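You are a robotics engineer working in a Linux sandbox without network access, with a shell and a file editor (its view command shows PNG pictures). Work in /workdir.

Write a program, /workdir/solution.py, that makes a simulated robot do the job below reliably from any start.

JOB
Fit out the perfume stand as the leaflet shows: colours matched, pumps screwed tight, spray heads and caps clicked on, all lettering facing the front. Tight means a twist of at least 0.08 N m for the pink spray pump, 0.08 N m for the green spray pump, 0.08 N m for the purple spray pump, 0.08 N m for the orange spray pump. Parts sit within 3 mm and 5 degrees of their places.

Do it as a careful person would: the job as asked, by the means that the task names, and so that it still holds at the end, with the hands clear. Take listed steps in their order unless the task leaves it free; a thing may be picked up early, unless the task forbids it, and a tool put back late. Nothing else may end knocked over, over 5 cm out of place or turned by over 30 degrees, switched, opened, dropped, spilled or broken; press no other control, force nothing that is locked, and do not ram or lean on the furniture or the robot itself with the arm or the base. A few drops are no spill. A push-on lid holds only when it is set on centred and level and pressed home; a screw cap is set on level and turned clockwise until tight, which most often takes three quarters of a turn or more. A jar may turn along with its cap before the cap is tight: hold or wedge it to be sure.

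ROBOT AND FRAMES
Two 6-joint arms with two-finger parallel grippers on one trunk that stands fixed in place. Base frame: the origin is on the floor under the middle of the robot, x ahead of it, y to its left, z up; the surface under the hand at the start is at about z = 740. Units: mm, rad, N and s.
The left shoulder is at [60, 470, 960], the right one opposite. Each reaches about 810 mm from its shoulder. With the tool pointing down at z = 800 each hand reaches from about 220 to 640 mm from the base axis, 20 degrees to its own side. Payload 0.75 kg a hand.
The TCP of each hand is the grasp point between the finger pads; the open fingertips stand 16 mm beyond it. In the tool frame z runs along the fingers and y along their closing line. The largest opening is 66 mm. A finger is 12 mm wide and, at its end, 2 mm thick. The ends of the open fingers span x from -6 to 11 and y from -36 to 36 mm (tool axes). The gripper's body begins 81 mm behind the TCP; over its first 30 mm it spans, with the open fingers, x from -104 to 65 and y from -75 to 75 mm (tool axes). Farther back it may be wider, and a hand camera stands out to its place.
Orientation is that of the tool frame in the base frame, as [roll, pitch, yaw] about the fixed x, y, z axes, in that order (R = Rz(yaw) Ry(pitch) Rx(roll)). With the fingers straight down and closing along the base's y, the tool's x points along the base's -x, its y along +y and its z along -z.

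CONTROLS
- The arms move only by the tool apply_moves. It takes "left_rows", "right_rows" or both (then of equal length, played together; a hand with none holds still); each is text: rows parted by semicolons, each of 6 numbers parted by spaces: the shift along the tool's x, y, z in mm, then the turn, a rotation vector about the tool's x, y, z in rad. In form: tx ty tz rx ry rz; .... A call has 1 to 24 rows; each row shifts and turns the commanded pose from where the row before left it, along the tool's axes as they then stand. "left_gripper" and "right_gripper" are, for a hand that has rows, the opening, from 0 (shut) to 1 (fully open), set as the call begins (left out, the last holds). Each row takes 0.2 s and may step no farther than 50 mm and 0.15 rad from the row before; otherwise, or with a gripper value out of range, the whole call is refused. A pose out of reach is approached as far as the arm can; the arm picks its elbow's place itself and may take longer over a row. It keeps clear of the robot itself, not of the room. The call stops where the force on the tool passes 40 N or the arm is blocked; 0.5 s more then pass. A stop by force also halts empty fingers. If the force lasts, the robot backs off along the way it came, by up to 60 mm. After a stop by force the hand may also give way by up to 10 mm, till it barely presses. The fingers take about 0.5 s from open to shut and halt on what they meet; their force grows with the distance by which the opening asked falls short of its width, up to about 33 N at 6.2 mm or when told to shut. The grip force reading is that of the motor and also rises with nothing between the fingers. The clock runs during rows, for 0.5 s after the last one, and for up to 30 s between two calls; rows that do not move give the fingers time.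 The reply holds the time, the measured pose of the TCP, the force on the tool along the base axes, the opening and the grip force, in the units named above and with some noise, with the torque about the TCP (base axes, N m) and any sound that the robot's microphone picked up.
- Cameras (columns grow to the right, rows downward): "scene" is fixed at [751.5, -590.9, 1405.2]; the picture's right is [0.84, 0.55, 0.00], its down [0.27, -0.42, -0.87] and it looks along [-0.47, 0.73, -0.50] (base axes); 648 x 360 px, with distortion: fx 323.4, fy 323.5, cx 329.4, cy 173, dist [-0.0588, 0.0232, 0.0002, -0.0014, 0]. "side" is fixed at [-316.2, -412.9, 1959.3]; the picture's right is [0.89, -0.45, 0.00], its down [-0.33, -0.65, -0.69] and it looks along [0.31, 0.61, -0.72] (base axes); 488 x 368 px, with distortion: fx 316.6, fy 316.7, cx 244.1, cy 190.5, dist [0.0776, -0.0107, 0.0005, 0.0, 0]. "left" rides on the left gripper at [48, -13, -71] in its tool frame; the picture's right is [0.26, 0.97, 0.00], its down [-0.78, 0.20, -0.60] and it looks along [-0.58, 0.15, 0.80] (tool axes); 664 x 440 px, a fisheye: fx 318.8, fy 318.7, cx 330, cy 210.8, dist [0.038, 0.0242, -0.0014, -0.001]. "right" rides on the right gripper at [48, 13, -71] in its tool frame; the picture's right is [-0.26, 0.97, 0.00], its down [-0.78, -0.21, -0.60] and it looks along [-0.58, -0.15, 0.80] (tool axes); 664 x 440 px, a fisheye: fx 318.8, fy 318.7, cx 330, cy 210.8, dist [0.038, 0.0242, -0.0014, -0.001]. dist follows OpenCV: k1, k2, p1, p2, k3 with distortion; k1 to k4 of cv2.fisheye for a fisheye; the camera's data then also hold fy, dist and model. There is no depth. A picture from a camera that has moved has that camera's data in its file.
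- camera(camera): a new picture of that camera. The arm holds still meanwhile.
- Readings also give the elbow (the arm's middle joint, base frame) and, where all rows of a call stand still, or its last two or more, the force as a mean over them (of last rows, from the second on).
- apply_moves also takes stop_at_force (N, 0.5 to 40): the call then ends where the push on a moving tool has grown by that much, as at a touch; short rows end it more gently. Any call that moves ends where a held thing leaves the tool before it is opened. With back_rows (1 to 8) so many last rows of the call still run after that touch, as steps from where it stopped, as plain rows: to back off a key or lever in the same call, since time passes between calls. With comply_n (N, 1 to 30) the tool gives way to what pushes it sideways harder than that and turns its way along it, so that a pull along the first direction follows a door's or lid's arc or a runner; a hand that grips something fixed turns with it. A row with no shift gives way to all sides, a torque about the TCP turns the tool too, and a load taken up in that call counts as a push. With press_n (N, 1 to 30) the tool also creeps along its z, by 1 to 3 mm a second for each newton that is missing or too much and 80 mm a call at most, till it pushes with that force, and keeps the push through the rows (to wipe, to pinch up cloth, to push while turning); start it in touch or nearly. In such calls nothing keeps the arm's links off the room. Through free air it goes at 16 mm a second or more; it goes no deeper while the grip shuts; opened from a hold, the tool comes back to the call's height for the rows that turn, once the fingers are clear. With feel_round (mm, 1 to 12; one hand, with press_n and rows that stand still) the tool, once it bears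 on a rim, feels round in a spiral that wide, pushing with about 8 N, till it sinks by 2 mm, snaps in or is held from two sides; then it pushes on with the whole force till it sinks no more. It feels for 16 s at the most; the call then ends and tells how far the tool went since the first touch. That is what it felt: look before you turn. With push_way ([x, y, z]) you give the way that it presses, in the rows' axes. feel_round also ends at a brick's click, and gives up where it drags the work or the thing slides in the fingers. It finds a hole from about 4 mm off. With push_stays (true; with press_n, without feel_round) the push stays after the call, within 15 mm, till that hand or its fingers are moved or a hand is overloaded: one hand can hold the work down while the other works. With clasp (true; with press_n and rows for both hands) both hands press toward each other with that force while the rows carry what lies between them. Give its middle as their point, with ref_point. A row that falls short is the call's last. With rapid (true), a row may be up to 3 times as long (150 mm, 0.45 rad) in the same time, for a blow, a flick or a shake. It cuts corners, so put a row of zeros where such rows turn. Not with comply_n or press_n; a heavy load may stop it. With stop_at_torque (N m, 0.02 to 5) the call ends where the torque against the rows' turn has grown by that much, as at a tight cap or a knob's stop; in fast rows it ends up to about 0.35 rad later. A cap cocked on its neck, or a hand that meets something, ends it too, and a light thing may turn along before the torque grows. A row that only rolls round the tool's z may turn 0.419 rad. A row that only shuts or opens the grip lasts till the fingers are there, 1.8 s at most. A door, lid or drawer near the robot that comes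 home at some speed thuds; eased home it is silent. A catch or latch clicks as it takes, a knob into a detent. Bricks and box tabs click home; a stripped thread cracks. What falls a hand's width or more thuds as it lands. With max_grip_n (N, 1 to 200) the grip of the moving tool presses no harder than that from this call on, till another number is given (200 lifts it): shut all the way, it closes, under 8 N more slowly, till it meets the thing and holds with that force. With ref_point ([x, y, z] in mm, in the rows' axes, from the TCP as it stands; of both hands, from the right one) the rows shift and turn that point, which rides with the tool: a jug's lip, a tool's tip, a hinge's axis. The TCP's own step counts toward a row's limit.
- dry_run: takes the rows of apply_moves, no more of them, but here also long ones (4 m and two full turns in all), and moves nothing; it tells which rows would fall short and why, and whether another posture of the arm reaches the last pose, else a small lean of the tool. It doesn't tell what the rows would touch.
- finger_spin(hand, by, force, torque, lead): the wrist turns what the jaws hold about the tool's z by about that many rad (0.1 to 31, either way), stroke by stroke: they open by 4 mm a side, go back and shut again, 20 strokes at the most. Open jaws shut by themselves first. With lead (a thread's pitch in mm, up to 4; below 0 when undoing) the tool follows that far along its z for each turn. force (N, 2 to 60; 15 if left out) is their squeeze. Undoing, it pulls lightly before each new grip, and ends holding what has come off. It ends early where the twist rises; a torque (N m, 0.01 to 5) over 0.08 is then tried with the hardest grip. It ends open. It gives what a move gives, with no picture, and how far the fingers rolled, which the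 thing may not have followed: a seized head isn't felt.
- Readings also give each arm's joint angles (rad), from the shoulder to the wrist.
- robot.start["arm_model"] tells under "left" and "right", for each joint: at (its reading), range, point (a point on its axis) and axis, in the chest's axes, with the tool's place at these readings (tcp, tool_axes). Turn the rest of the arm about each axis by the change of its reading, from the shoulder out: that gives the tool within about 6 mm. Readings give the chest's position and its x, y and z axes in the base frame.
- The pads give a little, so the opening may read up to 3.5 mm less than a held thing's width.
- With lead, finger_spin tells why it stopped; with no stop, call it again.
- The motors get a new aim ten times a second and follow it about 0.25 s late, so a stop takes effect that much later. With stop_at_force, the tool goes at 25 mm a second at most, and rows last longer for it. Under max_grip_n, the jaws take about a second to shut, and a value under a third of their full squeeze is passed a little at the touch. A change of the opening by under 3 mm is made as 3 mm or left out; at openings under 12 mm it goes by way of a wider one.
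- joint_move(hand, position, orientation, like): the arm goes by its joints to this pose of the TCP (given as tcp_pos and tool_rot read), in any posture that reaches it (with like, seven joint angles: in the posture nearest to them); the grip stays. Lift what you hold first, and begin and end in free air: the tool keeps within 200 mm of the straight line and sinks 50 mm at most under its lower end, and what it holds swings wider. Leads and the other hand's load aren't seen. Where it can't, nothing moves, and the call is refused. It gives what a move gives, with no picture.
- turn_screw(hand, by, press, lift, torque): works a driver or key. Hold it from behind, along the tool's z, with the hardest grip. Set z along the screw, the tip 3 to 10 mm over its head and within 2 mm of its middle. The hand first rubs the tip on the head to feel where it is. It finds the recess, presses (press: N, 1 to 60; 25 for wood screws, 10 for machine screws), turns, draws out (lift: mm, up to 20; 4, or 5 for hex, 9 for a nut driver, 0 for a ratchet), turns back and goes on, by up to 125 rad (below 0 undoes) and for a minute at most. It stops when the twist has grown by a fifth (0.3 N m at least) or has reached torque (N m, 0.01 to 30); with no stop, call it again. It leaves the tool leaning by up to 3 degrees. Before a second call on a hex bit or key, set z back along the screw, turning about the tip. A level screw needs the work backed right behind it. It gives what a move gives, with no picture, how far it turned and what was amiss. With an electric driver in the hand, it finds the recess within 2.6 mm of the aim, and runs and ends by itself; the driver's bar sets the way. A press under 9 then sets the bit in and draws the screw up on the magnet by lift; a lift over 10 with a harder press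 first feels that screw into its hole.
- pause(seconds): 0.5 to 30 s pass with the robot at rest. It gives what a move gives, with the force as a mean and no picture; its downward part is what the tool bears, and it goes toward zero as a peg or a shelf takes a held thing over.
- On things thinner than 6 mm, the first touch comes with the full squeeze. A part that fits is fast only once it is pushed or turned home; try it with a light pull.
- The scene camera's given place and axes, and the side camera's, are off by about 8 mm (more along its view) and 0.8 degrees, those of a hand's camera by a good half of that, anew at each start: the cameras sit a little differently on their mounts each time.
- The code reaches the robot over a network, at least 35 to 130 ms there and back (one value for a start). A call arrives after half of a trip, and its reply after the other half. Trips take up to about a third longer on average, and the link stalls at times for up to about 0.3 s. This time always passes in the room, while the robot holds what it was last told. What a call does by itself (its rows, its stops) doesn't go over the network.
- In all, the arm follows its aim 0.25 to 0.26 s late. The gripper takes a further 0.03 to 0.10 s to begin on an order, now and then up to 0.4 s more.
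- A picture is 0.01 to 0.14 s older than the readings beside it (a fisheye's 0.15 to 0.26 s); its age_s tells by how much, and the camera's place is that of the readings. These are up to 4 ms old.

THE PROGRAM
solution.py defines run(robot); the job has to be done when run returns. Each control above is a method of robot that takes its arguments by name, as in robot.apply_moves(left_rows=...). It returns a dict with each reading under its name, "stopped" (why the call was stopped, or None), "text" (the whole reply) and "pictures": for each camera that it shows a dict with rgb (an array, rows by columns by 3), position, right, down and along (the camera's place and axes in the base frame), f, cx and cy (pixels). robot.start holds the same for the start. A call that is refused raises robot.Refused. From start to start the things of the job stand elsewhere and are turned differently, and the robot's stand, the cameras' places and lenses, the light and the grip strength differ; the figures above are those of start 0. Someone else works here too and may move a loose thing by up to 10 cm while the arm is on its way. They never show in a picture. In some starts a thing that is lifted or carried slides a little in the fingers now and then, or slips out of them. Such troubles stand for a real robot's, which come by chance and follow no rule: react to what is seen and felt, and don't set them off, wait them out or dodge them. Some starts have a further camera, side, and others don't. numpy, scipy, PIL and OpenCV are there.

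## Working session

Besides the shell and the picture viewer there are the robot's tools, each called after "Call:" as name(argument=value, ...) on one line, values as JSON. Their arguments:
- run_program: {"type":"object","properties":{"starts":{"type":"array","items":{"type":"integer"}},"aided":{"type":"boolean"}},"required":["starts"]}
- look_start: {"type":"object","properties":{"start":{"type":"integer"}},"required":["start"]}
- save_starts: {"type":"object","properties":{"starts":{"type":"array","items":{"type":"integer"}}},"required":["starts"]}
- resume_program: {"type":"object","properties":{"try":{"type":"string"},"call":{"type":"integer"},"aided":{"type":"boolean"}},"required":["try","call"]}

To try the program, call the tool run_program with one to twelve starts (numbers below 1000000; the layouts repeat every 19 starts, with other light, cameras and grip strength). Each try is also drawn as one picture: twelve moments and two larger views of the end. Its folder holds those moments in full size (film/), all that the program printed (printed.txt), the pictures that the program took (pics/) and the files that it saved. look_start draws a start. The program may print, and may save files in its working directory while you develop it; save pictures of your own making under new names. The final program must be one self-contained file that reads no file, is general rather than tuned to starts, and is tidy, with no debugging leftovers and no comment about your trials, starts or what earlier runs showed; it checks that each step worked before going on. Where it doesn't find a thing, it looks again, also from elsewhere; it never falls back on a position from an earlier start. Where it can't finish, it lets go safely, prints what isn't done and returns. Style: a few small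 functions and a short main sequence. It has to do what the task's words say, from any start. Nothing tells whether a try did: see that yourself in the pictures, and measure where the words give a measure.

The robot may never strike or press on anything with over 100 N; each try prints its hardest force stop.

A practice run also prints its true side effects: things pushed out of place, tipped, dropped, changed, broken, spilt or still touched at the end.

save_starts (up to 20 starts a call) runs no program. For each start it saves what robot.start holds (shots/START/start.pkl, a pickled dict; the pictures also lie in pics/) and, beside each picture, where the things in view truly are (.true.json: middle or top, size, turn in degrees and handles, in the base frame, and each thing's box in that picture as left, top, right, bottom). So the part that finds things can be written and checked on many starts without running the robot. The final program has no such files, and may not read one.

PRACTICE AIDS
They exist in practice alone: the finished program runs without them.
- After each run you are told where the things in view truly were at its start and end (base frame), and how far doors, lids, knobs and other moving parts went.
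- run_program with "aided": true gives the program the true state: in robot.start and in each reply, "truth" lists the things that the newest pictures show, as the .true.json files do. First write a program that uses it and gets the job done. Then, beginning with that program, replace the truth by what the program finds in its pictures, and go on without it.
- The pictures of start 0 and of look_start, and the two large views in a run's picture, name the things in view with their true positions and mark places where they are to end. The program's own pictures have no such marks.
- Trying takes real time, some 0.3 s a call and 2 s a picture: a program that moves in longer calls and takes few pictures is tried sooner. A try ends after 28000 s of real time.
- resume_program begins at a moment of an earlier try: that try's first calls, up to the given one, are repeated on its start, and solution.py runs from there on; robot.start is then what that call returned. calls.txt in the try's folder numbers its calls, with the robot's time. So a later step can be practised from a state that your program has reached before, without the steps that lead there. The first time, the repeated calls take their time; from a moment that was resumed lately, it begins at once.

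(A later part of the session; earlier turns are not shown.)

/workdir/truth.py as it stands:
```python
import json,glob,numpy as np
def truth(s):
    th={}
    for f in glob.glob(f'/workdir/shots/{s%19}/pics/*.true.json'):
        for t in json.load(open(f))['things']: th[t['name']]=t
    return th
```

```bash
cd /workdir && cat src/h_bench.py src/i_watch.py
```

```text
# ---------------------------------------------------------------- the bench: moving about and looking

def down(heading=0.0, pitch=0.0, roll=0.0, at=(0, 0, 0)):
    """A pose with the fingers down and the camera looking along the heading."""
    return frame(heading * Z, at) @ frame(-pitch * Y) @ frame(roll * X) @ frame(np.pi * Y)


def gaze(point, distance, heading, pitch, roll=0.0):
    """A tool pose from which the camera sees a point clear of the fingers."""
    return down(heading, pitch, roll, point) @ shift(0.24 * distance - 48, 0, 71 - distance)


def leaning(arm, point, angle):
    """A turn about a point that tips a hand above it back towards the shoulder."""
    return frame(rad(angle) * np.cross(unit((point - arm.shoulder) * [1, 1, 0]), Z), point)


class Bench:
    """The arms and all that is known about the things on the table."""

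    def __init__(self, robot):
        self.arms = [Arm(robot, side) for side in ('left', 'right')]
        self.parts = {(kind, colour): Part(kind, colour) for kind in ('bottle', 'pump', 'head', 'cap') for colour in COLOURS}
        self.parts['plate', 'gold'] = Part('plate', 'gold')
        self.stand, self.fixtures, self.views, self.holes, self.holder, self.bare = None, [BASE_PLATE], [], [], [], []
        self.floor, self.out, self.held, self.hold, self.upset = TABLE + 85, set(self.arms), None, None, False

    def solids(self, *without):
        return [solid for part in self.parts.values() if part not in without for solid in part.solids()]

    def furniture(self):
        return self.fixtures + ([] if self.stand is None else [carry(self.stand, block(120, 42.5, -30, 0))])

    def room(self, *without):
        return Room(self.floor, self.furniture() + self.solids(self.held, *without))

    def load(self):
        return None if self.held is None else carry(self.hold, self.held.corners[::5])

    def shift_stand(self, pose):
        """Takes a new pose of the stand, and moves what is in it along."""
        for part in self.parts.values():
            if part.fitted:
                part.pose = pose @ inv(self.stand) @ part.pose
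        self.stand = pose

    def park(self, arm):
        if arm in self.out:
            arm.follow(route(arm, down(at=(290, 500 * arm.sign, 1020)), self.room(), arm.opening, self.load()))
            self.out.remove(arm)

    def move(self, arm, goal, opening=None, rest=0):
        """Takes a hand to a pose, with the other one out of its way."""
        for other in self.out - {arm}:
            self.park(other)
        self.out.add(arm)
        path = route(arm, goal, self.room(), max(arm.opening, opening or 0), self.load())
        last = path[-2] if len(path) > 1 else arm.joints
        path = [*path[:-1], (last + 3 * path[-1]) / 4, path[-1]]
        arm.follow(path, rest, **({} if opening is None else {arm.side + '_gripper': opening / OPEN}))

    def clearance(self, tool, opening, least):
        """How far above a pose the hand is clear of everything."""
        return max(least, -float(self.room().headroom(tool, opening, self.load())))

    def rise(self, arm, least=20):
        """Lifts a hand straight up until it is clear, or as far as it reaches."""
        tool = arm.tool()
        goals = [shift(z=up) @ tool for up in np.linspace(self.clearance(tool, arm.opening, least), 0, 9)]
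        arm.line(next((goal for goal in goals if arm.reaches(goal, -0.04)), tool), 10)

    def usable(self, arm, poses):
        """Those of some poses that a hand can safely take."""
        poses = np.array(poses)
        poses = poses[arm.reaches(poses, 0.04)]
        return poses[self.room().headroom(poses, OPEN if self.held is None else arm.opening, self.load()) > 0]

    def look(self, arm, poses):
        """A picture from the first of these poses that the hand can get to, or None."""
        for pose in self.usable(arm, poses)[:4]:
            try:
                self.move(arm, pose, OPEN if self.held is None else None, rest=2)
            except NoWay:
                continue
            return self.picture(arm)

    def picture(self, arm):
        view = View(arm)
        view.load = [] if self.held is None else [carry(arm.tool() @ self.hold, corners) for corners, _ in self.held.pieces]
        return view

    def look_along(self, arm, tool):
        """Two pictures of the place that a tool pose aims at, from its left and its right."""
        inward = unit((arm.shoulder - tool[:3, 3]) * [1, 1, 0])
        views = [self.look(arm, [shift(*up * Z + pull * inward) @ tool @ shift(-ahead, side * aside, -back)
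                                 for pull in (0, 25, 60) for back in (55, 75, 100, 130) for aside, ahead, up in SIDE_STEPS])
                 for side in (1, -1)]
        if not any(views):
            raise NoWay('the %s hand cannot look there' % arm.side)
        return [view for view in views if view]

    def circle(self, arm, centre, stations):
        """Pictures of a place from many sides. A station is a turn, a pitch, a roll and a distance."""
        bearing = np.arctan2(*(centre - arm.shoulder)[1::-1])
        views = [self.look(arm, [leaning(arm, centre, lean) @ gaze((0, 0, 0), distance + more, bearing + rad(turn), rad(pitch), rad(roll))
                                 for more in (0, 30, 60, 120) for lean in range(0, 50, 5)]) for turn, pitch, roll, distance in stations]
        return [view for view in views if view]

    def overview(self, arm, height):
        """Pictures of this arm's half of the table."""
        views = [self.look(arm, [down(rad(heading) * arm.sign, rad(pitch), 0, (x, y * arm.sign, height))])
                 for x, y, pitch, heading in OVERVIEW]
        return [view for view in views if view]

    def nearest_arm(self, point):
        return min(self.arms, key=lambda arm: norm(arm.shoulder - point))


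SIDE_STEPS = ((28, 15, 0), (28, 15, 25), (28, 0, 20), (10, 30, 10), (10, -10, 0), (15, 0, 45))
OVERVIEW = ((230, 400, 0, 0), (390, 390, 12, 10), (390, 220, 12, 0), (230, 230, 0, 0), (230, 60, 0, 0), (360, 50, 12, -15))
STATIONS = ((0, 0, 0, 290), (60, 0, 0, 230), (100, 0, 20, 250), (45, 30, 0, 270),
            (0, 35, 0, 300), (-45, 25, 0, 260), (-100, 0, -20, 250), (-60, 0, 0, 230))


def calibrate_on_stand(bench):
    """Finds the stand and calibrates both arms on it."""
    for height in (1000, 1060):
        bench.views = [view for arm in bench.arms for view in bench.overview(arm, height)]
        sightings = [found for found in map(spot_stand, bench.views) if found]
        if sightings:
            break
    else:
        raise Trouble('the stand is not to be seen')
    bench.stand = max(sightings, key=lambda found: found[1][1].hits().sum())[0]
    stand_marks = [edges for _, marks in sightings for edges in marks]
    finger_marks = [finger_edges(view) for view in bench.views]
    bench.stand = calibrate(bench.arms, bench.stand, stand_marks, finger_marks)
    for arm in bench.arms[::-1]:
        for view in bench.circle(arm, bench.stand[:3, 3], STATIONS):
            bench.views.append(view)
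            found = spot_stand(view, bench.stand) or spot_stand(view)
            stand_marks += found[1] if found else []
        bench.stand = calibrate(bench.arms, bench.stand, stand_marks, finger_marks)
    for view in bench.views:
        view.place()
    for arm in bench.arms:
        arm.white = white_of([view for view in bench.views if view.arm is arm], bench.stand)


def add_holders(bench):
    """The pumps' rack and the plate's holder, which lie under those parts."""
    pumps = [bench.parts['pump', colour].pose for colour in COLOURS]
    bench.holes = [np.r_[pose[:2, 3], RACK_TOP] for pose in pumps if pose is not None and pose[2, 2] > 0.9]
    if len(bench.holes) > 1:
        a, b = max(itertools.combinations(bench.holes, 2), key=lambda pair: norm(pair[0] - pair[1]))
        rack = frame(np.arctan2(*(b - a)[1::-1]) * Z, (a + b) / 2 * [1, 1, 0])
        bench.fixtures.append(carry(rack, block(157 - norm(b - a) / 2, 15, TABLE, RACK_TOP)))
    if bench.parts['plate', 'gold'].pose is not None:
        bench.holder = bench.parts['plate', 'gold'].alike()
        bench.fixtures.append(carry(bench.holder[0], block(66, 9, -9, 9)))


def survey(bench):
    """Finds everything on the table."""
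    calibrate_on_stand(bench)
    bench.fixtures += find_leaflet(bench.views)
    bench.bare = bare_table(bench.views)
    identify(bench, bench.views, list(bench.parts.values()))
    search(bench)
    add_holders(bench)
    bench.floor = TABLE


# ---------------------------------------------------------------- keeping track of the things

def identify(bench, views, parts, low=WORKSPACE[0], high=WORKSPACE[1]):
    """Looks for parts in pictures, and tells which way round they are."""
    known = {None: [solid for solid in bench.fixtures if solid[:, 2].max() > RACK_TOP + 1]}
    for part in bench.parts.values():
        known.setdefault(part.colour, []).extend([] if part in parts else part.solids())
    find_parts(views, parts, known, low, high)
    for part in parts:
        if part.pose is not None:
            turn_right_way(views, part, bench.solids(part))
            part.last, part.inspected = part.middle(), False
        note('identify', part.name, None if part.pose is None else (part.pose[:3, 3], part.pose[:3, 2]), part.evidence)


def search(bench):
    """Looks for each lost part from several sides: where it was last, or by its like, and then all over the table."""
    for part in bench.parts.values():
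        if part.pose is None and part.searches < 6:
            part.searches += 1
            like = [other.last for other in bench.parts.values() if other.kind == part.kind and other.last is not None]
            centre = np.r_[(np.mean(like or [bench.stand[:3, 3]], 0) if part.last is None else part.last)[:2], STAND_TOP]
            views = bench.circle(bench.nearest_arm(centre), centre, np.roll(STATIONS, part.searches, 0)[[0, 1, 3, 4, 6]])
            identify(bench, views, [part], centre - 160, centre + 160)
            if part.pose is None:
                views += [view for arm in bench.arms for view in bench.overview(arm, 1040 - 13 * part.searches)]
                identify(bench, views, [part])


def lose(part, why):
    part.pose, part.fitted = None, False
    raise Trouble('the %s %s' % (part.name, why))


def look_at(bench, spot, facing, room):
    """A picture that shows a small patch as squarely as a hand can manage, or None."""
    options = []
    for bearing, out, up in itertools.product(rad(np.arange(0, 360, 30)), (70, 120, 170), (130, 190)):
        eye = spot + up * Z - out * np.array([np.cos(bearing), np.sin(bearing), 0])
        sharpness = unit(eye - spot) @ facing / norm(eye - spot)
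        if sharpness > 0.0012 and room.gap(room.tight, np.eye(4), np.linspace(spot, eye, 30)[1:]) > 0:
            for arm, turn, lean in itertools.product(bench.arms, rad([0, -45, 45]), (0, 20, 40)):
                tool = leaning(arm, eye, lean) @ down(bearing + turn) @ shift(*-arm.mount()[:3, 3])
                sample_view = next(view for view in bench.views if view.arm is arm)
                pixels = sample_view.lens(carry(inv(tool @ arm.mount()), spot + 12 * RING[::4]))
                if arm.reaches(tool, 0.04) and (sample_view.labels_at(pixels) != LABEL['hidden']).all():
                    options.append((sharpness * (1 if arm in bench.out else 0.6) - 1e-5 * lean, arm, tool))
    options.sort(key=lambda option: -option[0])
    for arm in dict.fromkeys(arm for _, arm, _ in options):
        view = bench.look(arm, [tool for _, other, tool in options if other is arm])
        if view:
            return view


def inspect(bench, part):
    """Looks at a part from more sides while it is not clear which way round it is."""
    tried = []
    while not part.inspected:
        rivals = [pose for pose, evidence in zip(part.alike(), part.evidence) if evidence > part.evidence[0] - 0.7]
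        untried = [pose for pose in rivals if not any(np.allclose(pose, other, atol=0.1) for other in tried)]
        part.inspected = len(rivals) == 1 or not untried
        if not part.inspected:
            tried.append(untried[0])
            spot, facing = carry(untried[0], part.mark.points.mean(0)), untried[0][:3, :3] @ part.mark.facing
            view = look_at(bench, spot, facing, bench.room(part))
            turn_right_way([view] if view else [], part, bench.solids(part))
            note('inspect', part.name, bool(view), part.evidence)


def notice_moves(bench, views):
    """Marks as lost the loose parts in whose places the pictures show nothing."""
    for part in bench.parts.values():
        if part.pose is not None and not part.fitted and part is not bench.held:
            points = part.middle() + 0.6 * (carry(part.pose, part.body[::5]) - part.middle())
            near = [view.past(in_front(view, part, bench.furniture())) for view in views
                    if norm(view.eye[:3, 3] - part.middle()) < 300]
            counts = votes(near, points).sum(1) / len(points)
            if counts[LABEL['wood']] + counts[LABEL['grey']] > 1.5 and counts[LABEL[part.colour]] < 0.02:
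                note('gone', part.name, counts)
                part.pose = None


def locate(bench, part, views):
    """Measures a loose part in close pictures."""
    others = [view.past(in_front(view, part, bench.solids(part))) for view in views]
    pose, _ = refine(others, part, part.pose)
    note('locate', part.name, pose[:3, 3] - part.pose[:3, 3], np.degrees(turn_of(pose @ inv(part.pose))), likeness(others, part, pose))
    if likeness(others, part, pose)[0] < 0.3:
        lose(part, 'is not where it was')
    part.pose = pose
    part.last = part.middle()
    notice_moves(bench, views)


def measure_hold(bench, views):
    """Measures how the held part sits between the fingers. Gives how far it has moved there."""
    part, before = bench.held, bench.hold
    alike = bench.solids(*[other for other in bench.parts.values() if other.colour != part.colour or other is part])
    in_hand = [view.past(alike) for view in views]
    for view in in_hand:
        view.eye = view.arm.mount()
    downward = unit(views[0].arm.tool()[2, :3] * [-1, 0, -1])
    axes = frame(np.column_stack([np.cross(Y, downward), Y, downward]), (PAD, 0, part.handle.depth))
    fits = []
    for drop, tilt in itertools.product((0, 4, 8), rad([0, -12, 12])):
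        pose, edges, _ = fit(part_edges(in_hand, part.colour, part.pieces), axes @ frame(tilt * Y, drop * Z) @ inv(axes) @ before,
                             [0.01, 0.04, 0.01, 0.7, 0.4, 2], (10, 6, 4, 2, 2), axes)
        fits.append((share_found(edges, 15) - 0.1 * bool(fits), pose))
        if fits[0][0] > 0.6:
            break
    share, pose = max(fits, key=lambda found: found[0])
    note('hold', part.name, (inv(axes) @ pose @ inv(before) @ axes)[:3, 3], np.degrees(turn_of(inv(axes) @ pose @ inv(before) @ axes)), np.round([f[0] for f in fits], 2), sum(e.free.sum() for e in edges), views[0].opening)
    bench.hold = pose if share > 0.4 else before
    for view in views:
        view.load = [carry(view.arm.tool(view.joints) @ bench.hold, corners) for corners, _ in part.pieces]
    return norm(carry(before, part.corners) - carry(bench.hold, part.corners), axis=1).max()


def fit_stand(bench, views, guess, reaches=(12, 8, 5, 3, 2, 2)):
    """Fits the stand's edges where the parts leave them in sight. Gives its pose and the edges."""
    solids = [carry(guess @ inv(bench.stand), solid) if part.fitted else solid
              for part in bench.parts.values() if part is not bench.held for solid in part.solids()]
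    clear = [view.past(solids + view.load) for view in views]
    return fit(stand_edges(clear), guess, [0.002, 0.002, 0.04, 4, 4, 1.5], reaches)[:2]


def measure_stand(bench, views):
    """Measures the stand in close pictures. Tells whether it is still about where it was."""
    pose, edges = fit_stand(bench, views, bench.stand)
    note('stand', pose[:3, 3] - bench.stand[:3, 3], np.degrees(turn_of(pose @ inv(bench.stand))), share_found(edges), sum(e.free.sum() for e in edges))
    if in_sight(edges) > 40 and share_found(edges) < 0.35:
        find_stand_again(bench)
        return False
    bench.shift_stand(frame(yaw_of(pose) * Z, pose[:3, 3]))
    return True


def find_stand_again(bench):
    """Looks for the stand round its last place."""
    centre, arm = bench.stand[:3, 3], next(iter(bench.out))
    views = bench.circle(arm if bench.held else bench.nearest_arm(centre), centre, STATIONS[::2])
    guesses = [bench.stand] + [guess for view in views
                               for guess in stand_guesses(view, centre, 120, yaw_of(bench.stand) + rad(np.arange(-45, 46, 5)))[:3]]
    fits = [fit_stand(bench, views, guess, (10, 8, 6, 4, 3, 2)) for guess in guesses]
    pose, edges = max(fits, key=lambda found: sum(marks.hits().sum() for marks in found[1]))
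    note('stand again', pose[:3, 3] - centre, share_found(edges))
    if share_found(edges) > 0.4:
        bench.shift_stand(frame(yaw_of(pose) * Z, pose[:3, 3]))


def stack_of(bench, colour):
    """The parts of a colour that are in the stand, from the bottom up."""
    return [part for part in bench.parts.values() if part.colour == colour and part.fitted]


def measure_stack(bench, views, colour):
    """Fits a bottle in the stand, with what is on it, to pictures. Tells whether the top part is there, or None if it is hidden."""
    stack = stack_of(bench, colour)
    bottle, pieces = stack[0], [(block(15.9, 15.9, 20, 58.2, 1.3), True)] + (stack[0].pieces[1:] if len(stack) == 1 else [])
    for part in stack[1:]:
        height = carry(inv(bottle.pose), part.pose[:3, 3])[2]
        pieces = [piece for piece in pieces if piece[0][:, 2].min() < height - 3] + [(c + height * Z, paint) for c, paint in part.top]
    clear = [view.past(view.load + in_front(view, bottle, bench.solids(bench.held, *stack))) for view in views]
    pose, edges, _ = fit(part_edges(clear, colour, pieces), bottle.pose, [0.002, 0.002, 0.02, 1.5, 1.5, 1], (8, 6, 4, 3, 2, 2))
    top = [marks for marks in edges if len(stack) == 1 or marks.points[:, 2].min() > height - 0.1]
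    note('stack', stack[-1].name, pose[:3, 3] - bottle.pose[:3, 3], share_found(edges), share_found(top), sum(e.free.sum() for e in top))
    change = pose @ inv(bottle.pose)
    for part in stack:
        part.pose = change @ part.pose
    return bool(share_found(top) > 0.25) if in_sight(top) > 12 else None
```

```bash
cd /workdir && cat src/j_work.py src/k_main.py; cat dev.py ed.py
```

```text
# ---------------------------------------------------------------- carrying parts to their places

# A place: poses that are all the same to a part; how far above them it meets an opening and how far above them that
# guides it; and the forces that push it home.
Place = collections.namedtuple('Place', 'poses entry guided forces')
SEATS = {'bottle': (-20, 20, 20, [3]), 'pump': (63, 55, 18, [2]), 'head': (77.7, 6.5, 6.5, [9, 14, 19]),
         'cap': (59.9, 32, 13, [9, 14, 19]), 'plate': (-9, 9, 9, [3])}
THREAD, PITCH = 3 * np.pi, 3.2
BRUSH = 11.0  # The slot lies so near the caps that the usual margin round the fingers has to be given up there.


def spun(part, pose):
    """The poses that differ from this one only by a turn that does not matter."""
    if part.kind not in ROUND:
        return [pose]
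    if abs(pose[2, 2]) > 0.97:
        return [pose @ frame(rad(spin) * Z) for spin in range(0, 360, 15)]
    return [pose @ frame((np.arctan2(-pose[2, 0], pose[2, 1]) + roll) * Z) for roll in rad([0, -10, 10])]


def seat_of(bench, part):
    """Where a part belongs: in the stand, or on the bottle of its colour."""
    height, *way = SEATS[part.kind]
    if part.kind in ROUND:
        base = bench.parts['bottle', part.colour].pose
    else:
        base = bench.stand @ shift(*(SLOT if part.kind == 'plate' else POCKETS[COLOURS.index(part.colour)]))
    return Place(spun(part, base @ shift(z=height)), *way)


def rests_for(bench, part, room):
    """Places to set a part down in between: on the bare table, or in the rack."""
    if part.kind == 'plate':
        return [Place([pose], *SEATS['plate'][1:]) for pose in bench.holder]
    yaws, middle = rad(np.arange(0, 360, 30)), part.body.mean(0) * Z
    standing = [frame(yaw * Z) for yaw in {'bottle': yaws, 'pump': []}.get(part.kind, [0])]
    side_up = np.round(np.arctan2(part.pose[2, 0], part.pose[2, 1]) / (np.pi / 2)) * np.pi / 2
    lying = [frame(yaw * Z) @ frame(rad(100.5 if part.kind == 'pump' else 90) * X) @ frame(side_up * Z) for yaw in yaws
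             if part.kind == 'pump' or part.pose[2, 2] < 0.5]
    poses = [shift(*spot - carry(turn, middle) * [1, 1, 0] - carry(turn, part.corners)[:, 2].min() * Z) @ turn
             for spot in bench.bare for turn in standing + lying]
    rests = [Place(spun(part, pose), 0, 0, [2]) for pose in poses
             if room.gap(room.wide, shift(z=TRAY_TOP + 8), carry(pose, part.corners[::3]) * [1, 1, 0]) > 0]
    holes = [hole for hole in bench.holes if part.kind == 'pump' and room.gap(room.tight, shift(*hole), 5 * RING) > -5
             and (part is bench.held or norm(hole - part.pose[:3, 3]) > 15)]
    return rests + [Place(spun(part, shift(*hole)), 48, 11, [2]) for hole in holes]


def place_costs(arms, part, handle, grasps, place, room):
    """For each arm and grasp, the cost at each of a place's poses."""
    poses, opening = np.array(place.poses), handle.width + 2 * (handle.spare - BRUSH * (part.kind == 'plate'))
    level = carry(poses[0], part.body)[:, 2].min() + 0.3
    tools = (poses[None] @ grasps[:, None]).reshape(-1, 4, 4)
    return hand_costs(arms, tools, room, opening, level, max(place.entry + 25, 50)).reshape(len(arms), len(grasps), -1)


def plan(bench, part):
    """The arm, the grasp and the place for the next move of a part. After mishaps, chance helps to choose others."""
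    room, handles = bench.room(part), HANDLES[part.kind]
    grasps, extras = map(np.array, zip(*(grasps_of(part.kind, handle) for handle in handles)))
    extras = extras[:, None] + np.random.default_rng(part.moves).uniform(0, 0.6 * min(part.mishaps, 3), (2, extras.shape[1]))

    def costs(place):
        return np.array([place_costs(bench.arms, part, *way, place, room) for way in zip(handles, grasps)])

    start = Place(spun(part, part.pose), 48 * (part.kind == 'pump' and part.pose[2, 2] > 0.9), 0, [])
    index, goal = first_leg(lambda place: (costs(place).min(-1) + extras / 2).ravel(),
                            start, seat_of(bench, part), rests_for(bench, part, room))
    i, j, k = np.unravel_index(index, extras.shape)
    part.pose, pose = (place.poses[costs(place)[i, j, k].argmin()] for place in (start, goal))
    part.handle = handles[i]
    return bench.arms[j], grasps[i, k], goal._replace(poses=[pose])


def reach_round(bench, arm, tool, handle):
    """Lowers the open fingers round a part."""
    opening = handle.width + 2 * handle.spare
    bench.move(arm, shift(z=bench.clearance(tool, max(opening, arm.opening), 20)) @ tool, opening, rest=1)
    arm.descend(tool, handle.depth * Z, 0.8)


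def squeeze(arm, part, force):
    arm.grip(0, 6, max_grip_n=force)
    note('grip', arm.opening, arm.reply[arm.side + '_gripper_force'])
    if not -2.5 < arm.opening - part.handle.width < 1.5:
        raise Trouble('the fingers did not close well on the ' + part.name)


def pick(bench, arm, part, grasp):
    """Takes a part and lifts it clear."""
    views = bench.look_along(arm, part.pose @ grasp)
    locate(bench, part, views)
    if turn_right_way(views, part, bench.solids(part)) or any(p.pose is None and not p.searches for p in bench.parts.values()):
        raise Trouble('things are not as they seemed')
    reach_round(bench, arm, part.pose @ grasp, part.handle)
    squeeze(arm, part, part.handle.force)
    off = inv(arm.tool()) @ part.pose @ grasp
    bench.held, bench.hold = part, frame(turn_of(off) * Y, off[:3, 3] * [1, 0, 1]) @ inv(grasp)
    bench.rise(arm)


def let_go(bench, arm):
    part = bench.held
    arm.relax()
    bench.held, part.pose = None, arm.tool() @ bench.hold if not part.fitted else part.pose
    part.last, part.inspected = part.middle(), False
    arm.grip(part.handle.width + (3.6 if part.kind == 'plate' else 2 * part.handle.spare))
    bench.rise(arm, 45)


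def lower(bench, arm, place):
    """Lowers the held part into a place and pushes it home. Tells whether it got there."""
    part, pose = bench.held, place.poses[0]
    for _ in range(2):
        tool = shift(z=place.entry + 1.2) @ pose @ inv(bench.hold)
        bench.move(arm, shift(z=max(bench.clearance(tool, arm.opening, 0) - 10, 18)) @ tool, rest=1)
        if measure_hold(bench, [bench.picture(arm)]) < 3:
            break
    tool, tip = pose @ inv(bench.hold), carry(bench.hold, part.corners[:, 2].min() * Z)
    arm.descend(shift(z=place.entry + 1.2) @ tool, tip, 0.45 if place.entry else 2)
    for height in np.r_[np.arange(place.entry - 6, 4, -12), 2] if place.entry > 8 else []:
        if height > 2 or len(place.forces) == 1:
            above = tool if height > place.guided - 12 and place.guided < place.entry else arm.tool()
            point = bench.hold[:3, 3]
            if arm.glide(point, np.r_[carry(above, point)[:2], pose[2, 3] + height])[2] > 3:
                return False
    snaps = arm.snaps
    for force in place.forces:
        left = arm.push(tool[2, 3], force)
        if arm.snaps > snaps:
            return True
    return left < 3 and len(place.forces) == 1


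def seat(bench, arm, place):
    """Puts the held part into its seat, measuring the two afresh before each attempt."""
    part = bench.held
    for attempt in range(4):
        before = seat_of(bench, part).poses[0]
        views = bench.look_along(arm, shift(z=0.3 * place.entry) @ place.poses[0] @ inv(bench.hold))
        measure_hold(bench, views)
        steady = measure_stand(bench, views)
        if steady and part.kind in ROUND and measure_stack(bench, views, part.colour) is False:
            lose(stack_of(bench, part.colour)[-1], 'is not in its seat')
        place = place._replace(poses=[seat_of(bench, part).poses[0] @ inv(before) @ place.poses[0]])
        if not steady:
            continue
        nudge = 0.8 * (attempt > 1) * (-1) ** attempt * place.poses[0][:3, 1]
        if lower(bench, arm, place._replace(poses=[shift(*nudge) @ place.poses[0]])):
            part.pose, part.fitted, part.turned, part.tight = place.poses[0], True, 0.0, False
            return let_go(bench, arm)
        arm.relax()
        bench.rise(arm)
    raise Trouble('the %s does not go into its seat' % part.name)


def set_down(bench, arm, place):
    """Sets the held part down at a rest."""
    if not lower(bench, arm, place) and place.entry:
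        raise Trouble('the %s does not go into its rest' % bench.held.name)
    let_go(bench, arm)


def transfer(bench, part):
    """Carries a part to its seat, or to a rest from which it gets there more easily."""
    inspect(bench, part)
    arm, grasp, place = plan(bench, part)
    final = norm(place.poses[0][:3, 3] - seat_of(bench, part).poses[0][:3, 3]) < 1
    note('TRANSFER', part.name, arm.side, 'lean', np.degrees(np.arccos(-np.array([(p @ grasp)[2, 2] for p in (part.pose, place.poses[0])]).clip(-1, 1))), final, place.poses[0][:3, 3])
    pick(bench, arm, part, grasp)
    (seat if final else set_down)(bench, arm, place)
    if final:
        check_seat(bench, arm, part)


def upright_grasp(bench, pump):
    """The arm and the tool pose that are most in line with a pump, with the wrist wound back."""
    spot = carry(pump.pose, pump.handle.height * Z)
    for lean in range(15):
        for arm in sorted(bench.arms, key=lambda arm: norm(arm.shoulder - spot) - 100 * (arm in bench.out)):
            joints = arm.solve(leaning(arm, spot, lean) @ down() @ shift(z=-pump.handle.depth))
            tool = arm.tool(np.r_[joints[:5], -2.7])
            if not np.isnan(joints).any() and arm.reaches(tool, 0.1) and arm.reaches(shift(z=45) @ tool):
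                note('SCREW', pump.name, arm.side, lean)
                return arm, tool
    raise Trouble('no hand can turn the ' + pump.name)


def screw(bench, pump):
    """Turns a pump clockwise, stroke by stroke, until the fingers slip on it at their hardest grip."""
    arm, tool = upright_grasp(bench, pump)
    before = pump.pose
    views = bench.look_along(arm, tool @ frame(2.7 * Z))
    if not measure_stand(bench, views):
        raise Trouble('the stand has been moved')
    if measure_stack(bench, views, pump.colour) is False:
        lose(pump, 'is not on its bottle')
    tool, free = shift(*(pump.pose - before)[:3, 3]) @ tool, None
    reach_round(bench, arm, tool, pump.handle)
    for stroke in range(7):
        angle = np.clip(THREAD + 0.55 - pump.turned, 0.8, 5.3)
        sink = np.clip(THREAD - pump.turned, 0, angle) * PITCH / 2 / np.pi
        squeeze(arm, pump, 200)
        twist = arm.roll(angle, 0.23, sink)
        pump.turned, pump.pose = pump.turned + angle, shift(z=-sink) @ pump.pose
        note('stroke', np.degrees(pump.turned), twist, arm.opening, arm.tool()[:3, 3] - tool[:3, 3], arm.reply['text'].partition('heard')[2])
        free = twist if free is None and pump.turned < THREAD else free
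        pump.tight = pump.turned > THREAD and twist > (free or 0.08) + 0.07
        arm.grip(31)
        if pump.tight or stroke == 6:
            break
        arm.roll(-angle, 0.41)
        tool = shift(z=-sink) @ tool
        if norm(arm.tool()[:3, 3] - tool[:3, 3]) > 1.5:
            bench.rise(arm)
            arm.descend(tool, pump.handle.depth * Z, 0.8)
    bench.rise(arm, 45)
    check_seat(bench, arm, pump)


def check_seat(bench, arm, part):
    """Looks at a part that has just been put in. A bottle with its label the wrong way counts as loose again."""
    if part.kind == 'plate':
        return
    views = [bench.picture(arm)]
    if not measure_stack(bench, views, part.colour):
        views = bench.look_along(arm, shift(z=-30) @ arm.tool())
        measure_stand(bench, views)
        if measure_stack(bench, views, part.colour) is False:
            lose(part, 'is not in its seat')
    if part.kind == 'bottle':
        turn_right_way(views, part, bench.solids(part))
        inspect(bench, part)
        part.fitted = part.pose[:3, 1] @ bench.stand[:3, 1] > 0.9


def recover(bench):
    """Frees the hand after a mishap: what it still holds is set down, and it rises clear."""
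    for arm in list(bench.out) if bench.upset else []:
        part = bench.held
        if part and arm.opening < part.handle.width / 2:
            part.pose, part.last, bench.held = None, arm.tool()[:3, 3], None
        if bench.held is None:
            arm.grip(min(arm.opening + 10, OPEN))
        arm.relax()
        bench.rise(arm, 30)
        if bench.held:
            room, grasp = bench.room(), inv(bench.hold)[None]
            options = [(cost + norm(pose[:3, 3] - arm.tool()[:3, 3]) / 200, place._replace(poses=[pose]))
                       for place in rests_for(bench, part, room)
                       for pose, cost in zip(place.poses, place_costs([arm], part, part.handle, grasp, place, room)[0, 0]) if cost < np.inf]
            if not options:
                raise Trouble('there is no place to set the %s down' % part.name)
            set_down(bench, arm, min(options, key=lambda option: option[0])[1])
    bench.upset = False


# ---------------------------------------------------------------- the job

STEPS = ('bottle', 'pump', 'head', 'cap', 'plate')


def next_part(bench):
    """The part to work on, in the leaflet's order. One that gives trouble waits for the others of its kind."""
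    due = [part for part in bench.parts.values() if not part.done() and part.mishaps < 8 and part.moves < 16
           and (part.kind not in ROUND or bench.parts[STEPS[STEPS.index(part.kind) - 1], part.colour].done())]
    return min(due, key=lambda part: (STEPS.index(part.kind), part.mishaps // 2), default=None)


def work_on(bench, part):
    recover(bench)
    search(bench)
    if part.pose is None:
        raise Trouble('the %s is not to be seen' % part.name)
    (screw if part.fitted else transfer)(bench, part)


def withdraw(bench):
    recover(bench)
    for arm in bench.arms:
        bench.park(arm)


def attempt(bench, step, *arguments):
    """Does a step, and tells whether it worked."""
    try:
        step(bench, *arguments)
        return True
    except (Trouble, bench.arms[0].robot.Refused, ValueError) as trouble:
        note('TROUBLE', trouble, '' if isinstance(trouble, Trouble) else traceback.format_exc())
        print(trouble)
        bench.upset = True
        return False


def run(robot):
    bench = Bench(robot)
    surveyed = any(attempt(bench, survey) for _ in range(2))
    while surveyed and next_part(bench):
        part = next_part(bench)
        part.moves += 1
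        part.mishaps += not attempt(bench, work_on, part)
    any(attempt(bench, withdraw) for _ in range(3))
    print('Not done:', ', '.join(part.name for part in bench.parts.values() if not part.done()) or 'nothing')
import pickle,glob,json,os,sys,time
from mont import mont
from truth import truth
import traceback
DBG=[]
def note(*a): pass
exec(''.join(open(f).read() for f in sorted(glob.glob('/workdir/src/*.py'))))
np.set_printoptions(precision=2, suppress=True, linewidth=200)
class FakeRobot:
    def __init__(s,start): s.start=start
def startof(s): return pickle.load(open(f'/workdir/shots/{s}/start.pkl','rb'))
def draw(view,edges=(),s=1,gamma=1,mask=False):
    im=(255*(view.image[...,::-1]/255).clip(0,1)**gamma).astype('u1')
    im=cv2.resize(im,None,fx=s,fy=s,interpolation=cv2.INTER_CUBIC)
    if mask:
        c,_=cv2.findContours(cv2.resize(view.free,None,fx=s,fy=s).astype('u1'),cv2.RETR_LIST,cv2.CHAIN_APPROX_NONE);cv2.drawContours(im,c,-1,(255,255,0),1)
    for e in edges:
        if e.view is not view: continue
        for u,hit,fr in zip(e.found-e.offsets[:,None]*e.normals,e.hits(),e.free):
            cv2.circle(im,tuple(np.round((u+.5)*s-.5).astype(int)),1,(0,255,0) if hit else (0,0,255) if fr else (255,0,0),-1)
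    return im
def load(run,errors=True):
    D=pickle.load(open(glob.glob(f'/workdir/runs/{run}/dev.pkl')[0],'rb'))
    arms={h:Arm(FakeRobot(D['start']),h) for h in ('left','right')};views=[]
    if errors and 'errors' in D:
        for a,e in zip(arms.values(),D['errors']): a.errors=e
    for i,v in enumerate(D['views']):
        a=arms[v['side']];a.joints,a.opening=v['joints'],v['opening']
        w=View(a,{**v['picture'],'rgb':cv2.imdecode(v['picture']['rgb'],1)});w.tag=v['tag'];w.index=i;w.truth=v['truth'];views.append(w)
    return D,arms,views
def crop(v,p,mm=55,size=300,im=None,s=1):
    u=v.project(np.array(p,float));r=mm*320/norm(np.array(p)-v.eye[:3,3])
    up=v.project(np.array(p,float)+Z)-u;a=np.arctan2(up[0],-up[1]);k=size/2/r/s;u=(u+.5)*s-.5
    R=k*np.array([[np.cos(a),np.sin(a)],[-np.sin(a),np.cos(a)]])
    return cv2.warpAffine(v.image[...,::-1].clip(0,255).astype('u1') if im is None else im,np.c_[R,size/2-R@u],(size,size),flags=cv2.INTER_CUBIC)
HEIGHT={'bottle':(0,70),'pump':(-48,27),'head':(0,14),'cap':(0,39),'plate':(0,22)}
def true_pose(t):
    k=t['name'].split()[-1];lo,hi=HEIGHT[k]
    return frame(rad(t['yaw'])*Z,t['centre'])@shift(z=-(lo+hi)/2)
def prep(run):
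    D,arms,views=load(run)
    for a in arms.values(): a.white=white_of([v for v in views if v.arm is a and v.tag=='survey'],D['stand'])
    return D,arms,views
def sub(f,a,b,n=1):
    import glob
    f=glob.glob('/workdir/src/'+f+'*')[0]
    s=open(f).read(); assert s.count(a)>=1,(f,a); open(f,'w').write(s.replace(a,b) if n==0 else s.replace(a,b,n))
def redef(f,name,text):
    import glob,re
    f=glob.glob('/workdir/src/'+f+'*')[0]
    s=open(f).read(); m=re.search(r'^( *)def %s\('%name,s,re.M); assert m,(f,name)
    ind=m.group(1); e=re.search(r'\n\n+(?= {0,%d}\S)'%len(ind),s[m.start():])
    end=m.start()+e.start() if e else len(s.rstrip())
    open(f,'w').write(s[:m.start()]+text.strip('\n')+s[end:])
```

```bash
cd /workdir && ls runs/018_start38 && cut -c1-200 runs/018_start38/trace.txt | grep -v identify | head -220
```

```text
calls.txt
dev.pkl
film
film.png
pics
printed.txt
solution.py
trace.txt
c59 t106 v28 SURVEYED 44 cpu 40.81
c59 t106 v28 plan 1.00
c59 t106 v28 TRANSFER pink bottle left lean [5.03 5.  ] True [413.04   9.68 750.  ]
c64 t147 v30 locate pink bottle [-0.28  0.01 -0.22] [ 0.05 -0.02 -0.35] [0.66]
c66 t150 v30 lead [ 1.    0.86 11.12]
c67 t151 v30 glide [-1.53 -3.77 -6.11] [-0.   -0.87 -0.96]
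c68 t152 v30 glide [ 0.37  3.72 -2.24] [-0.21  0.55 -0.05]
c69 t153 v30 glide [ 3.03 -4.1   1.43] [ 0.17 -0.08 -0.42]
c70 t156 v30 grip 31.20 23.80
c76 t165 v32 hold pink bottle [-0.75  0.29  0.55] [ 0.63  0.7  -0.01] [0.77] 385 31.20
c76 t165 v32 stand [0.48 0.05 0.21] [ 0.02  0.   -0.15] 0.90 136
c78 t167 v33 hold pink bottle [-0.01 -0.08 -0.04] [ 0.43 -0.03  0.18] [0.86] 194 31.20
c79 t168 v33 lead [0.82 0.06 6.7 ]
c80 t169 v33 glide [-0.84 -0.04 -1.66] [-1.27  0.51 -3.59]
c81 t170 v33 glide [ 5.36 -0.36  3.56] [0.03 0.64 0.22]
c82 t171 v33 glide [-2.62 -2.85 -2.02] [-0.66 -0.35  0.34]
c83 t172 v33 glide [ 3.17  2.1  -0.63] [0.33 0.15 0.04]
c84 t173 v33 glide [ -2.34   2.11 -10.73] [ 1.3  -1.69  4.51]
c90 t179 v35 hold pink bottle [-0.15  0.15  0.24] [-0.4   0.23 -0.16] [0.77] 380 31.20
c90 t179 v35 stand [0.   0.09 0.11] [ 0.01  0.02 -0.01] 0.85 131
c92 t180 v36 hold pink bottle [ 0.01 -0.06 -0.09] [ 0.32 -0.09  0.02] [0.85] 190 31.20
c93 t181 v36 lead [-0.22  0.53  7.12]
c94 t182 v36 glide [ 1.6  -2.39  1.71] [-0.11  0.03 -1.47]
c95 t183 v36 glide [ 1.34  0.41 -1.71] [ 0.28 -0.52  0.13]
c96 t184 v36 glide [-0.01  2.5  -0.59] [-0.59  0.44 -0.25]
c97 t184 v36 glide [ 1.34 -1.46 -2.56] [-0.1   0.27 -0.36]
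c98 t185 v36 glide [-2.21  2.22 -9.16] [-0.29 -0.16 -0.77]
c99 t186 v36 glide [ -2.8   -0.94 -13.24] [-0.01 -0.59  0.23]
c100 t188 v36 push 3 0.31 (-4.70 7.50 6.50) 0
c104 t192 v37 stack pink bottle [ 0.21 -0.43  1.08] 0.68 0.68 173
c104 t192 v37 plan 0.50
c104 t192 v37 TRANSFER green bottle left lean [0.06 0.  ] True [394.08  63.43 750.32]
c108 t198 v39 locate green bottle [-0.45 -0.16 -0.13] [-0.02  0.03  0.19] [0.63]
c110 t202 v39 lead [2.03 0.85 9.84]
c111 t203 v39 glide [-2.76 -2.65 -4.8 ] [ 0.28 -0.35 -0.63]
c112 t204 v39 glide [ 0.25  2.07 -2.56] [-0.82 -0.02  0.58]
c113 t204 v39 glide [ 4.76 -1.4  -0.11] [-0.75  0.11 -0.4 ]
c114 t206 v39 grip 31.20 23.50
c120 t220 v41 hold green bottle [-0.57  0.33  0.79] [0.23 0.64 0.17] [0.88] 403 31.20
c120 t220 v41 stand [-0.45  0.01 -0.29] [0.05 0.02 0.24] 0.90 294
c122 t222 v42 hold green bottle [ 0.01 -0.02  0.04] [0.17 0.07 0.13] [0.86] 195 31.20
c123 t223 v42 lead [ 0.57 -0.56 10.19]
c124 t224 v42 glide [-2.2  -0.62 -5.17] [ 0.22 -0.27  0.09]
c125 t225 v42 glide [-0.48  0.14 -3.28] [-1.76 -1.34 -0.1 ]
c126 t226 v42 glide [ 3.53  2.8  -1.7 ] [ 0.34  0.77 -0.4 ]
c127 t226 v42 glide [-0.93 -5.03  3.34] [-1.05  0.88 -1.3 ]
c128 t227 v42 glide [ 3.49  1.12 -0.22] [ 0.06 -0.32 -1.1 ]
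c129 t228 v42 glide [ 1.02 -1.26 -5.55] [ 0.68 -0.45  3.62]
c135 t235 v44 hold green bottle [-0.02  0.03 -0.01] [-0.11 -0.08 -0.03] [0.86] 403 31.20
c135 t235 v44 stand [-0.22 -0.06 -0.34] [0.05 0.01 0.03] 0.90 286
c137 t237 v45 hold green bottle [-0.05  0.05  0.11] [-0.06  0.07  0.35] [0.89] 194 31.20
c138 t238 v45 lead [-0.49 -1.17 10.48]
c139 t239 v45 glide [ 2.87  3.23 -5.47] [-0.31 -0.08 -0.4 ]
c140 t240 v45 glide [ 0.26  0.12 -2.8 ] [ 0.38  0.52 -0.01]
c141 t241 v45 glide [-2.82 -2.45 -1.8 ] [ 0.12 -0.07  0.51]
c142 t242 v45 glide [-0.12  0.11 -7.7 ] [-0.22 -0.49 -0.29]
c143 t243 v45 glide [ -0.63  -0.2  -11.7 ] [-0.22  0.46 -0.48]
c144 t244 v45 push 3 0.72 (2.50 -1.00 11.00) 0
c148 t248 v46 stack green bottle [ 0.13 -0.58  1.73] 0.74 0.74 175
c148 t248 v46 plan 0.50
c148 t248 v46 TRANSFER purple bottle left lean [0.04 0.  ] True [374.09 116.96 749.69]
c152 t255 v48 locate purple bottle [-0.15 -0.49  0.04] [0.01 0.04 0.04] [0.63]
c154 t257 v48 lead [-0.03 -0.27  9.57]
c155 t258 v48 glide [-4.69  2.45 -7.57] [ 1.39 -0.28 -0.44]
c156 t259 v48 glide [-2.3  -2.19 -2.74] [-0.61  0.03  0.08]
c157 t260 v48 glide [4.82 1.29 1.09] [-0.04  0.64 -0.91]
c158 t262 v48 grip 31.60 23.10
c163 t271 v50 hold purple bottle [-0.09  0.12  0.5 ] [0.4  0.52 0.66] [0.91] 397 31.60
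c163 t271 v50 stand [0.14 0.05 0.34] [ 0.02  0.03 -0.11] 0.88 292
c165 t273 v51 hold purple bottle [ 0.08 -0.02 -0.06] [ 0.05  0.11 -0.16] [0.9] 201 31.60
c166 t274 v51 lead [ 0.   -1.37 11.02]
c167 t275 v51 glide [ 1.93  3.24 -6.  ] [ 1.15  0.63 -0.46]
c168 t276 v51 glide [-3.29 -2.47 -2.73] [-0.42  0.32 -0.74]
c169 t277 v51 glide [ 3.81 -1.84  2.2 ] [-0.44 -0.09 -0.52]
c170 t278 v51 glide [ 1.34 -1.22 -6.76] [ 0.37 -0.79  0.22]
c171 t279 v51 glide [ -3.44   4.43 -15.4 ] [0.39 0.36 0.42]
c172 t280 v51 push 3 0.71 (-2.30 2.00 9.60) 0
c176 t284 v52 stack purple bottle [ 0.29 -0.31  1.93] 0.86 0.86 178
c179 t291 v53 inspect orange bottle True [ 0.   -7.21 -3.21 -1.  ]
c179 t291 v53 plan 0.40
c179 t291 v53 TRANSFER orange bottle left lean [0.07 0.  ] True [354.92 170.66 750.03]
c184 t300 v55 locate orange bottle [-0.45  0.03 -0.25] [-0.   -0.01 -1.38] [0.67]
c186 t302 v55 lead [-0.17 -0.9  10.41]
c187 t304 v55 glide [ 1.02  2.8  -5.4 ] [ 0.57 -0.44 -0.36]
c188 t304 v55 glide [-0.62  0.47 -2.82] [0.08 0.19 0.35]
c189 t305 v55 glide [-1.01 -1.86 -2.15] [-0.11  0.33 -0.24]
c190 t308 v55 grip 31.20 23.70
c195 t315 v57 hold orange bottle [-0.38  0.2   0.72] [0.34 0.58 0.27] [0.58 0.38 0.49 0.48 0.22 0.49 0.2  0.02 0.25] 384 31.20
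c195 t315 v57 stand [ 0.07 -0.2  -0.16] [-0.   -0.02 -0.03] 0.94 166
c197 t317 v58 hold orange bottle [-0.12  0.02  0.11] [ 0.14  0.25 -0.26] [0.72] 199 31.20
c198 t318 v58 lead [-1.61 -1.73 10.5 ]
c199 t319 v58 glide [ 3.33  3.57 -5.49] [ 0.73  0.01 -0.29]
c200 t320 v58 glide [-2.56 -1.72 -2.9 ] [ 0.25 -0.25  0.12]
c201 t321 v58 glide [-0.3   0.26 -1.91] [-0.43 -0.23  0.22]
c202 t322 v58 glide [ 4.52 -1.07  2.48] [-0.76 -0.04 -1.75]
c203 t323 v58 glide [ 0.75  0.05 -0.21] [ 0.25 -0.14 -1.75]
c204 t324 v58 glide [ 1.24 -1.24 -4.92] [-0.2   0.38  0.29]
c205 t325 v58 glide [ -3.95   4.54 -15.21] [ 0.02 -0.31  1.39]
c206 t326 v58 push 3 0.51 (-4.90 4.50 8.80) 0
c210 t330 v59 stack orange bottle [-0.19  0.68  3.18] 0.69 0.69 181
c210 t330 v59 plan 1.00
c210 t330 v59 TRANSFER pink pump right lean [10.    9.97] True [413.25   9.18 813.95]
c215 t341 v61 locate pink pump [-0.31 -0.29 -0.65] [-0.01 -0.01  0.38] [0.78]
c217 t343 v61 lead [ 0.59  0.6  10.04]
c218 t344 v61 glide [-0.67 -0.67 -5.01] [0.01 0.1  0.35]
c219 t345 v61 glide [-0.07 -0.15 -3.54] [0.31 0.09 0.25]
c220 t346 v61 glide [-1.6   1.5  -2.04] [-0.2  -0.42  0.14]
c221 t348 v61 grip 18.70 23.30
c226 t355 v63 hold pink pump [-0.54 -0.16  0.97] [ 0.13 -0.57  0.05] [0.9] 234 18.70
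c226 t355 v63 stand [-0.21  0.16 -0.12] [0.07 0.05 0.13] 0.98 203
c226 t355 v63 stack pink bottle [-0.15  0.35 -0.51] 0.87 0.87 230
c228 t356 v64 hold pink pump [-0.    0.02  0.09] [ 0.17 -0.26  0.02] [0.92] 102 18.70
c229 t357 v64 lead [ 0.03 -0.73  4.92]
c230 t358 v64 glide [-1.79  4.1   3.81] [-0.58  2.27  2.91]
c231 t360 v64 glide [ 3.2  -4.5  -3.98] [ 0.79 -0.19 -0.89]
c232 t360 v64 glide [-3.44  2.31 -0.37] [-0.8  -0.   -1.89]
c233 t361 v64 glide [ 4.26 -1.02 -1.85] [ 0.22 -0.91 -2.19]
c234 t362 v64 glide [-3.14  2.67 -0.23] [-0.4   0.1  -1.39]
c235 t363 v64 glide [ 1.74 -3.39 -4.09] [0.7  0.87 1.91]
c236 t364 v64 glide [ -1.32  -0.74 -14.23] [1.2  1.33 4.62]
c242 t370 v66 hold pink pump [-0.07 -0.02  0.03] [-0.18  0.49  0.04] [0.93] 234 18.70
c242 t370 v66 stand [ 0.04  0.2  -0.16] [0.07 0.04 0.04] 0.98 212
c242 t370 v66 stack pink bottle [ 0.05 -0.04 -0.33] 0.75 0.75 232
c244 t372 v67 hold pink pump [0.01 0.02 0.03] [ 0.13 -0.33  0.02] [0.89] 104 18.70
c245 t372 v67 lead [-0.86 -0.13  6.55]
c246 t373 v67 glide [1.85 1.47 2.46] [-0.4   0.3   0.15]
c247 t374 v67 glide [-0.14 -1.23 -4.56] [1.23 0.96 2.26]
c248 t375 v67 glide [-3.34  1.37 -1.23] [-0.08 -1.31 -1.15]
c249 t376 v67 glide [ 0.72  2.14 -2.57] [-0.19 -0.01 -0.95]
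c250 t377 v67 glide [-0.21 -2.15 -5.07] [1.03 2.02 4.56]
c256 t382 v69 hold pink pump [ 0.   -0.02 -0.05] [-0.13  0.22  0.04] [0.93] 234 18.70
c256 t382 v69 stand [ 0.19 -0.37  0.1 ] [ 0.05  0.04 -0.02] 1.00 208
c256 t382 v69 stack pink bottle [-0.19  0.07  0.57] 0.86 0.86 229
c258 t384 v70 hold pink pump [0.   0.01 0.04] [ 0.2  -0.25  0.02] [0.92] 106 18.70
c259 t385 v70 lead [0.6  0.65 7.8 ]
c260 t386 v70 glide [-2.89 -0.87  2.37] [-0.22 -0.02  0.79]
c261 t386 v70 glide [ 1.41 -1.12 -4.76] [ 0.08 -0.32  0.39]
c262 t387 v70 glide [-2.72  2.02 -3.  ] [-0.72 -0.03 -0.91]
c263 t388 v70 glide [ 4.02 -0.2  -4.07] [ 0.47  1.58 -1.7 ]
c264 t389 v70 glide [-1.66 -3.17 11.04] [-1.89 -2.63 -5.41]
c264 t389 v70 TROUBLE the right hand did not get to its place 
c268 t395 v71 hold pink pump [-0.09  0.04 -0.24] [-0.17  0.61 -0.  ] [0.67] 118 18.70
c269 t396 v71 lead [-0.57  0.94 10.24]
c270 t397 v71 glide [ 2.33 -3.45 -5.24] [ 1.47 -0.91 -0.55]
c271 t398 v71 glide [-3.42  3.4  -2.63] [-1.07  1.02  0.55]
c272 t399 v71 glide [ 2.82 -3.48 -2.49] [ 0.93 -1.04  0.35]
c273 t399 v71 glide [-2.75  3.42 -0.64] [-0.32  0.05 -0.25]
c274 t400 v71 glide [ 1.82 -2.92 -7.15] [ 1.2   0.12 -0.35]
c275 t402 v71 glide [ -3.34   2.27 -11.61] [-1.6  -0.02  0.65]
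c276 t403 v71 glide [  3.27  -2.6  -12.67] [ 0.72  0.06 -0.54]
c277 t404 v71 glide [ -2.81   2.28 -11.42] [-0.48  0.63  0.66]
c278 t405 v71 glide [ 2.26 -3.13 -4.66] [ 0.63  0.12 -0.44]
c279 t406 v71 push 2 0.17 (-0.70 0.70 9.70) 0
c282 t411 v71 plan 1.30
c282 t411 v71 TRANSFER pink pump right lean [ 9.89 10.  ] True [413.2    9.57 813.5 ]
c286 t415 v73 locate pink pump [-0.2  -0.29  0.22] [-0.02  0.    2.57] [0.78]
c288 t417 v73 lead [ 0.72  1.14 11.25]
c289 t418 v73 glide [-0.84 -1.22 -6.21] [ 1.13 -0.05  0.86]
c290 t419 v73 glide [-3.03  2.39 -4.03] [-0.47  0.02 -0.55]
c291 t420 v73 TIME UP
c291 t420 v73 END cpu 48.91 (pink pump green pump purple pump orange pump pink head green head purple head orange head pink cap green cap purple cap orange cap gold plate)
```

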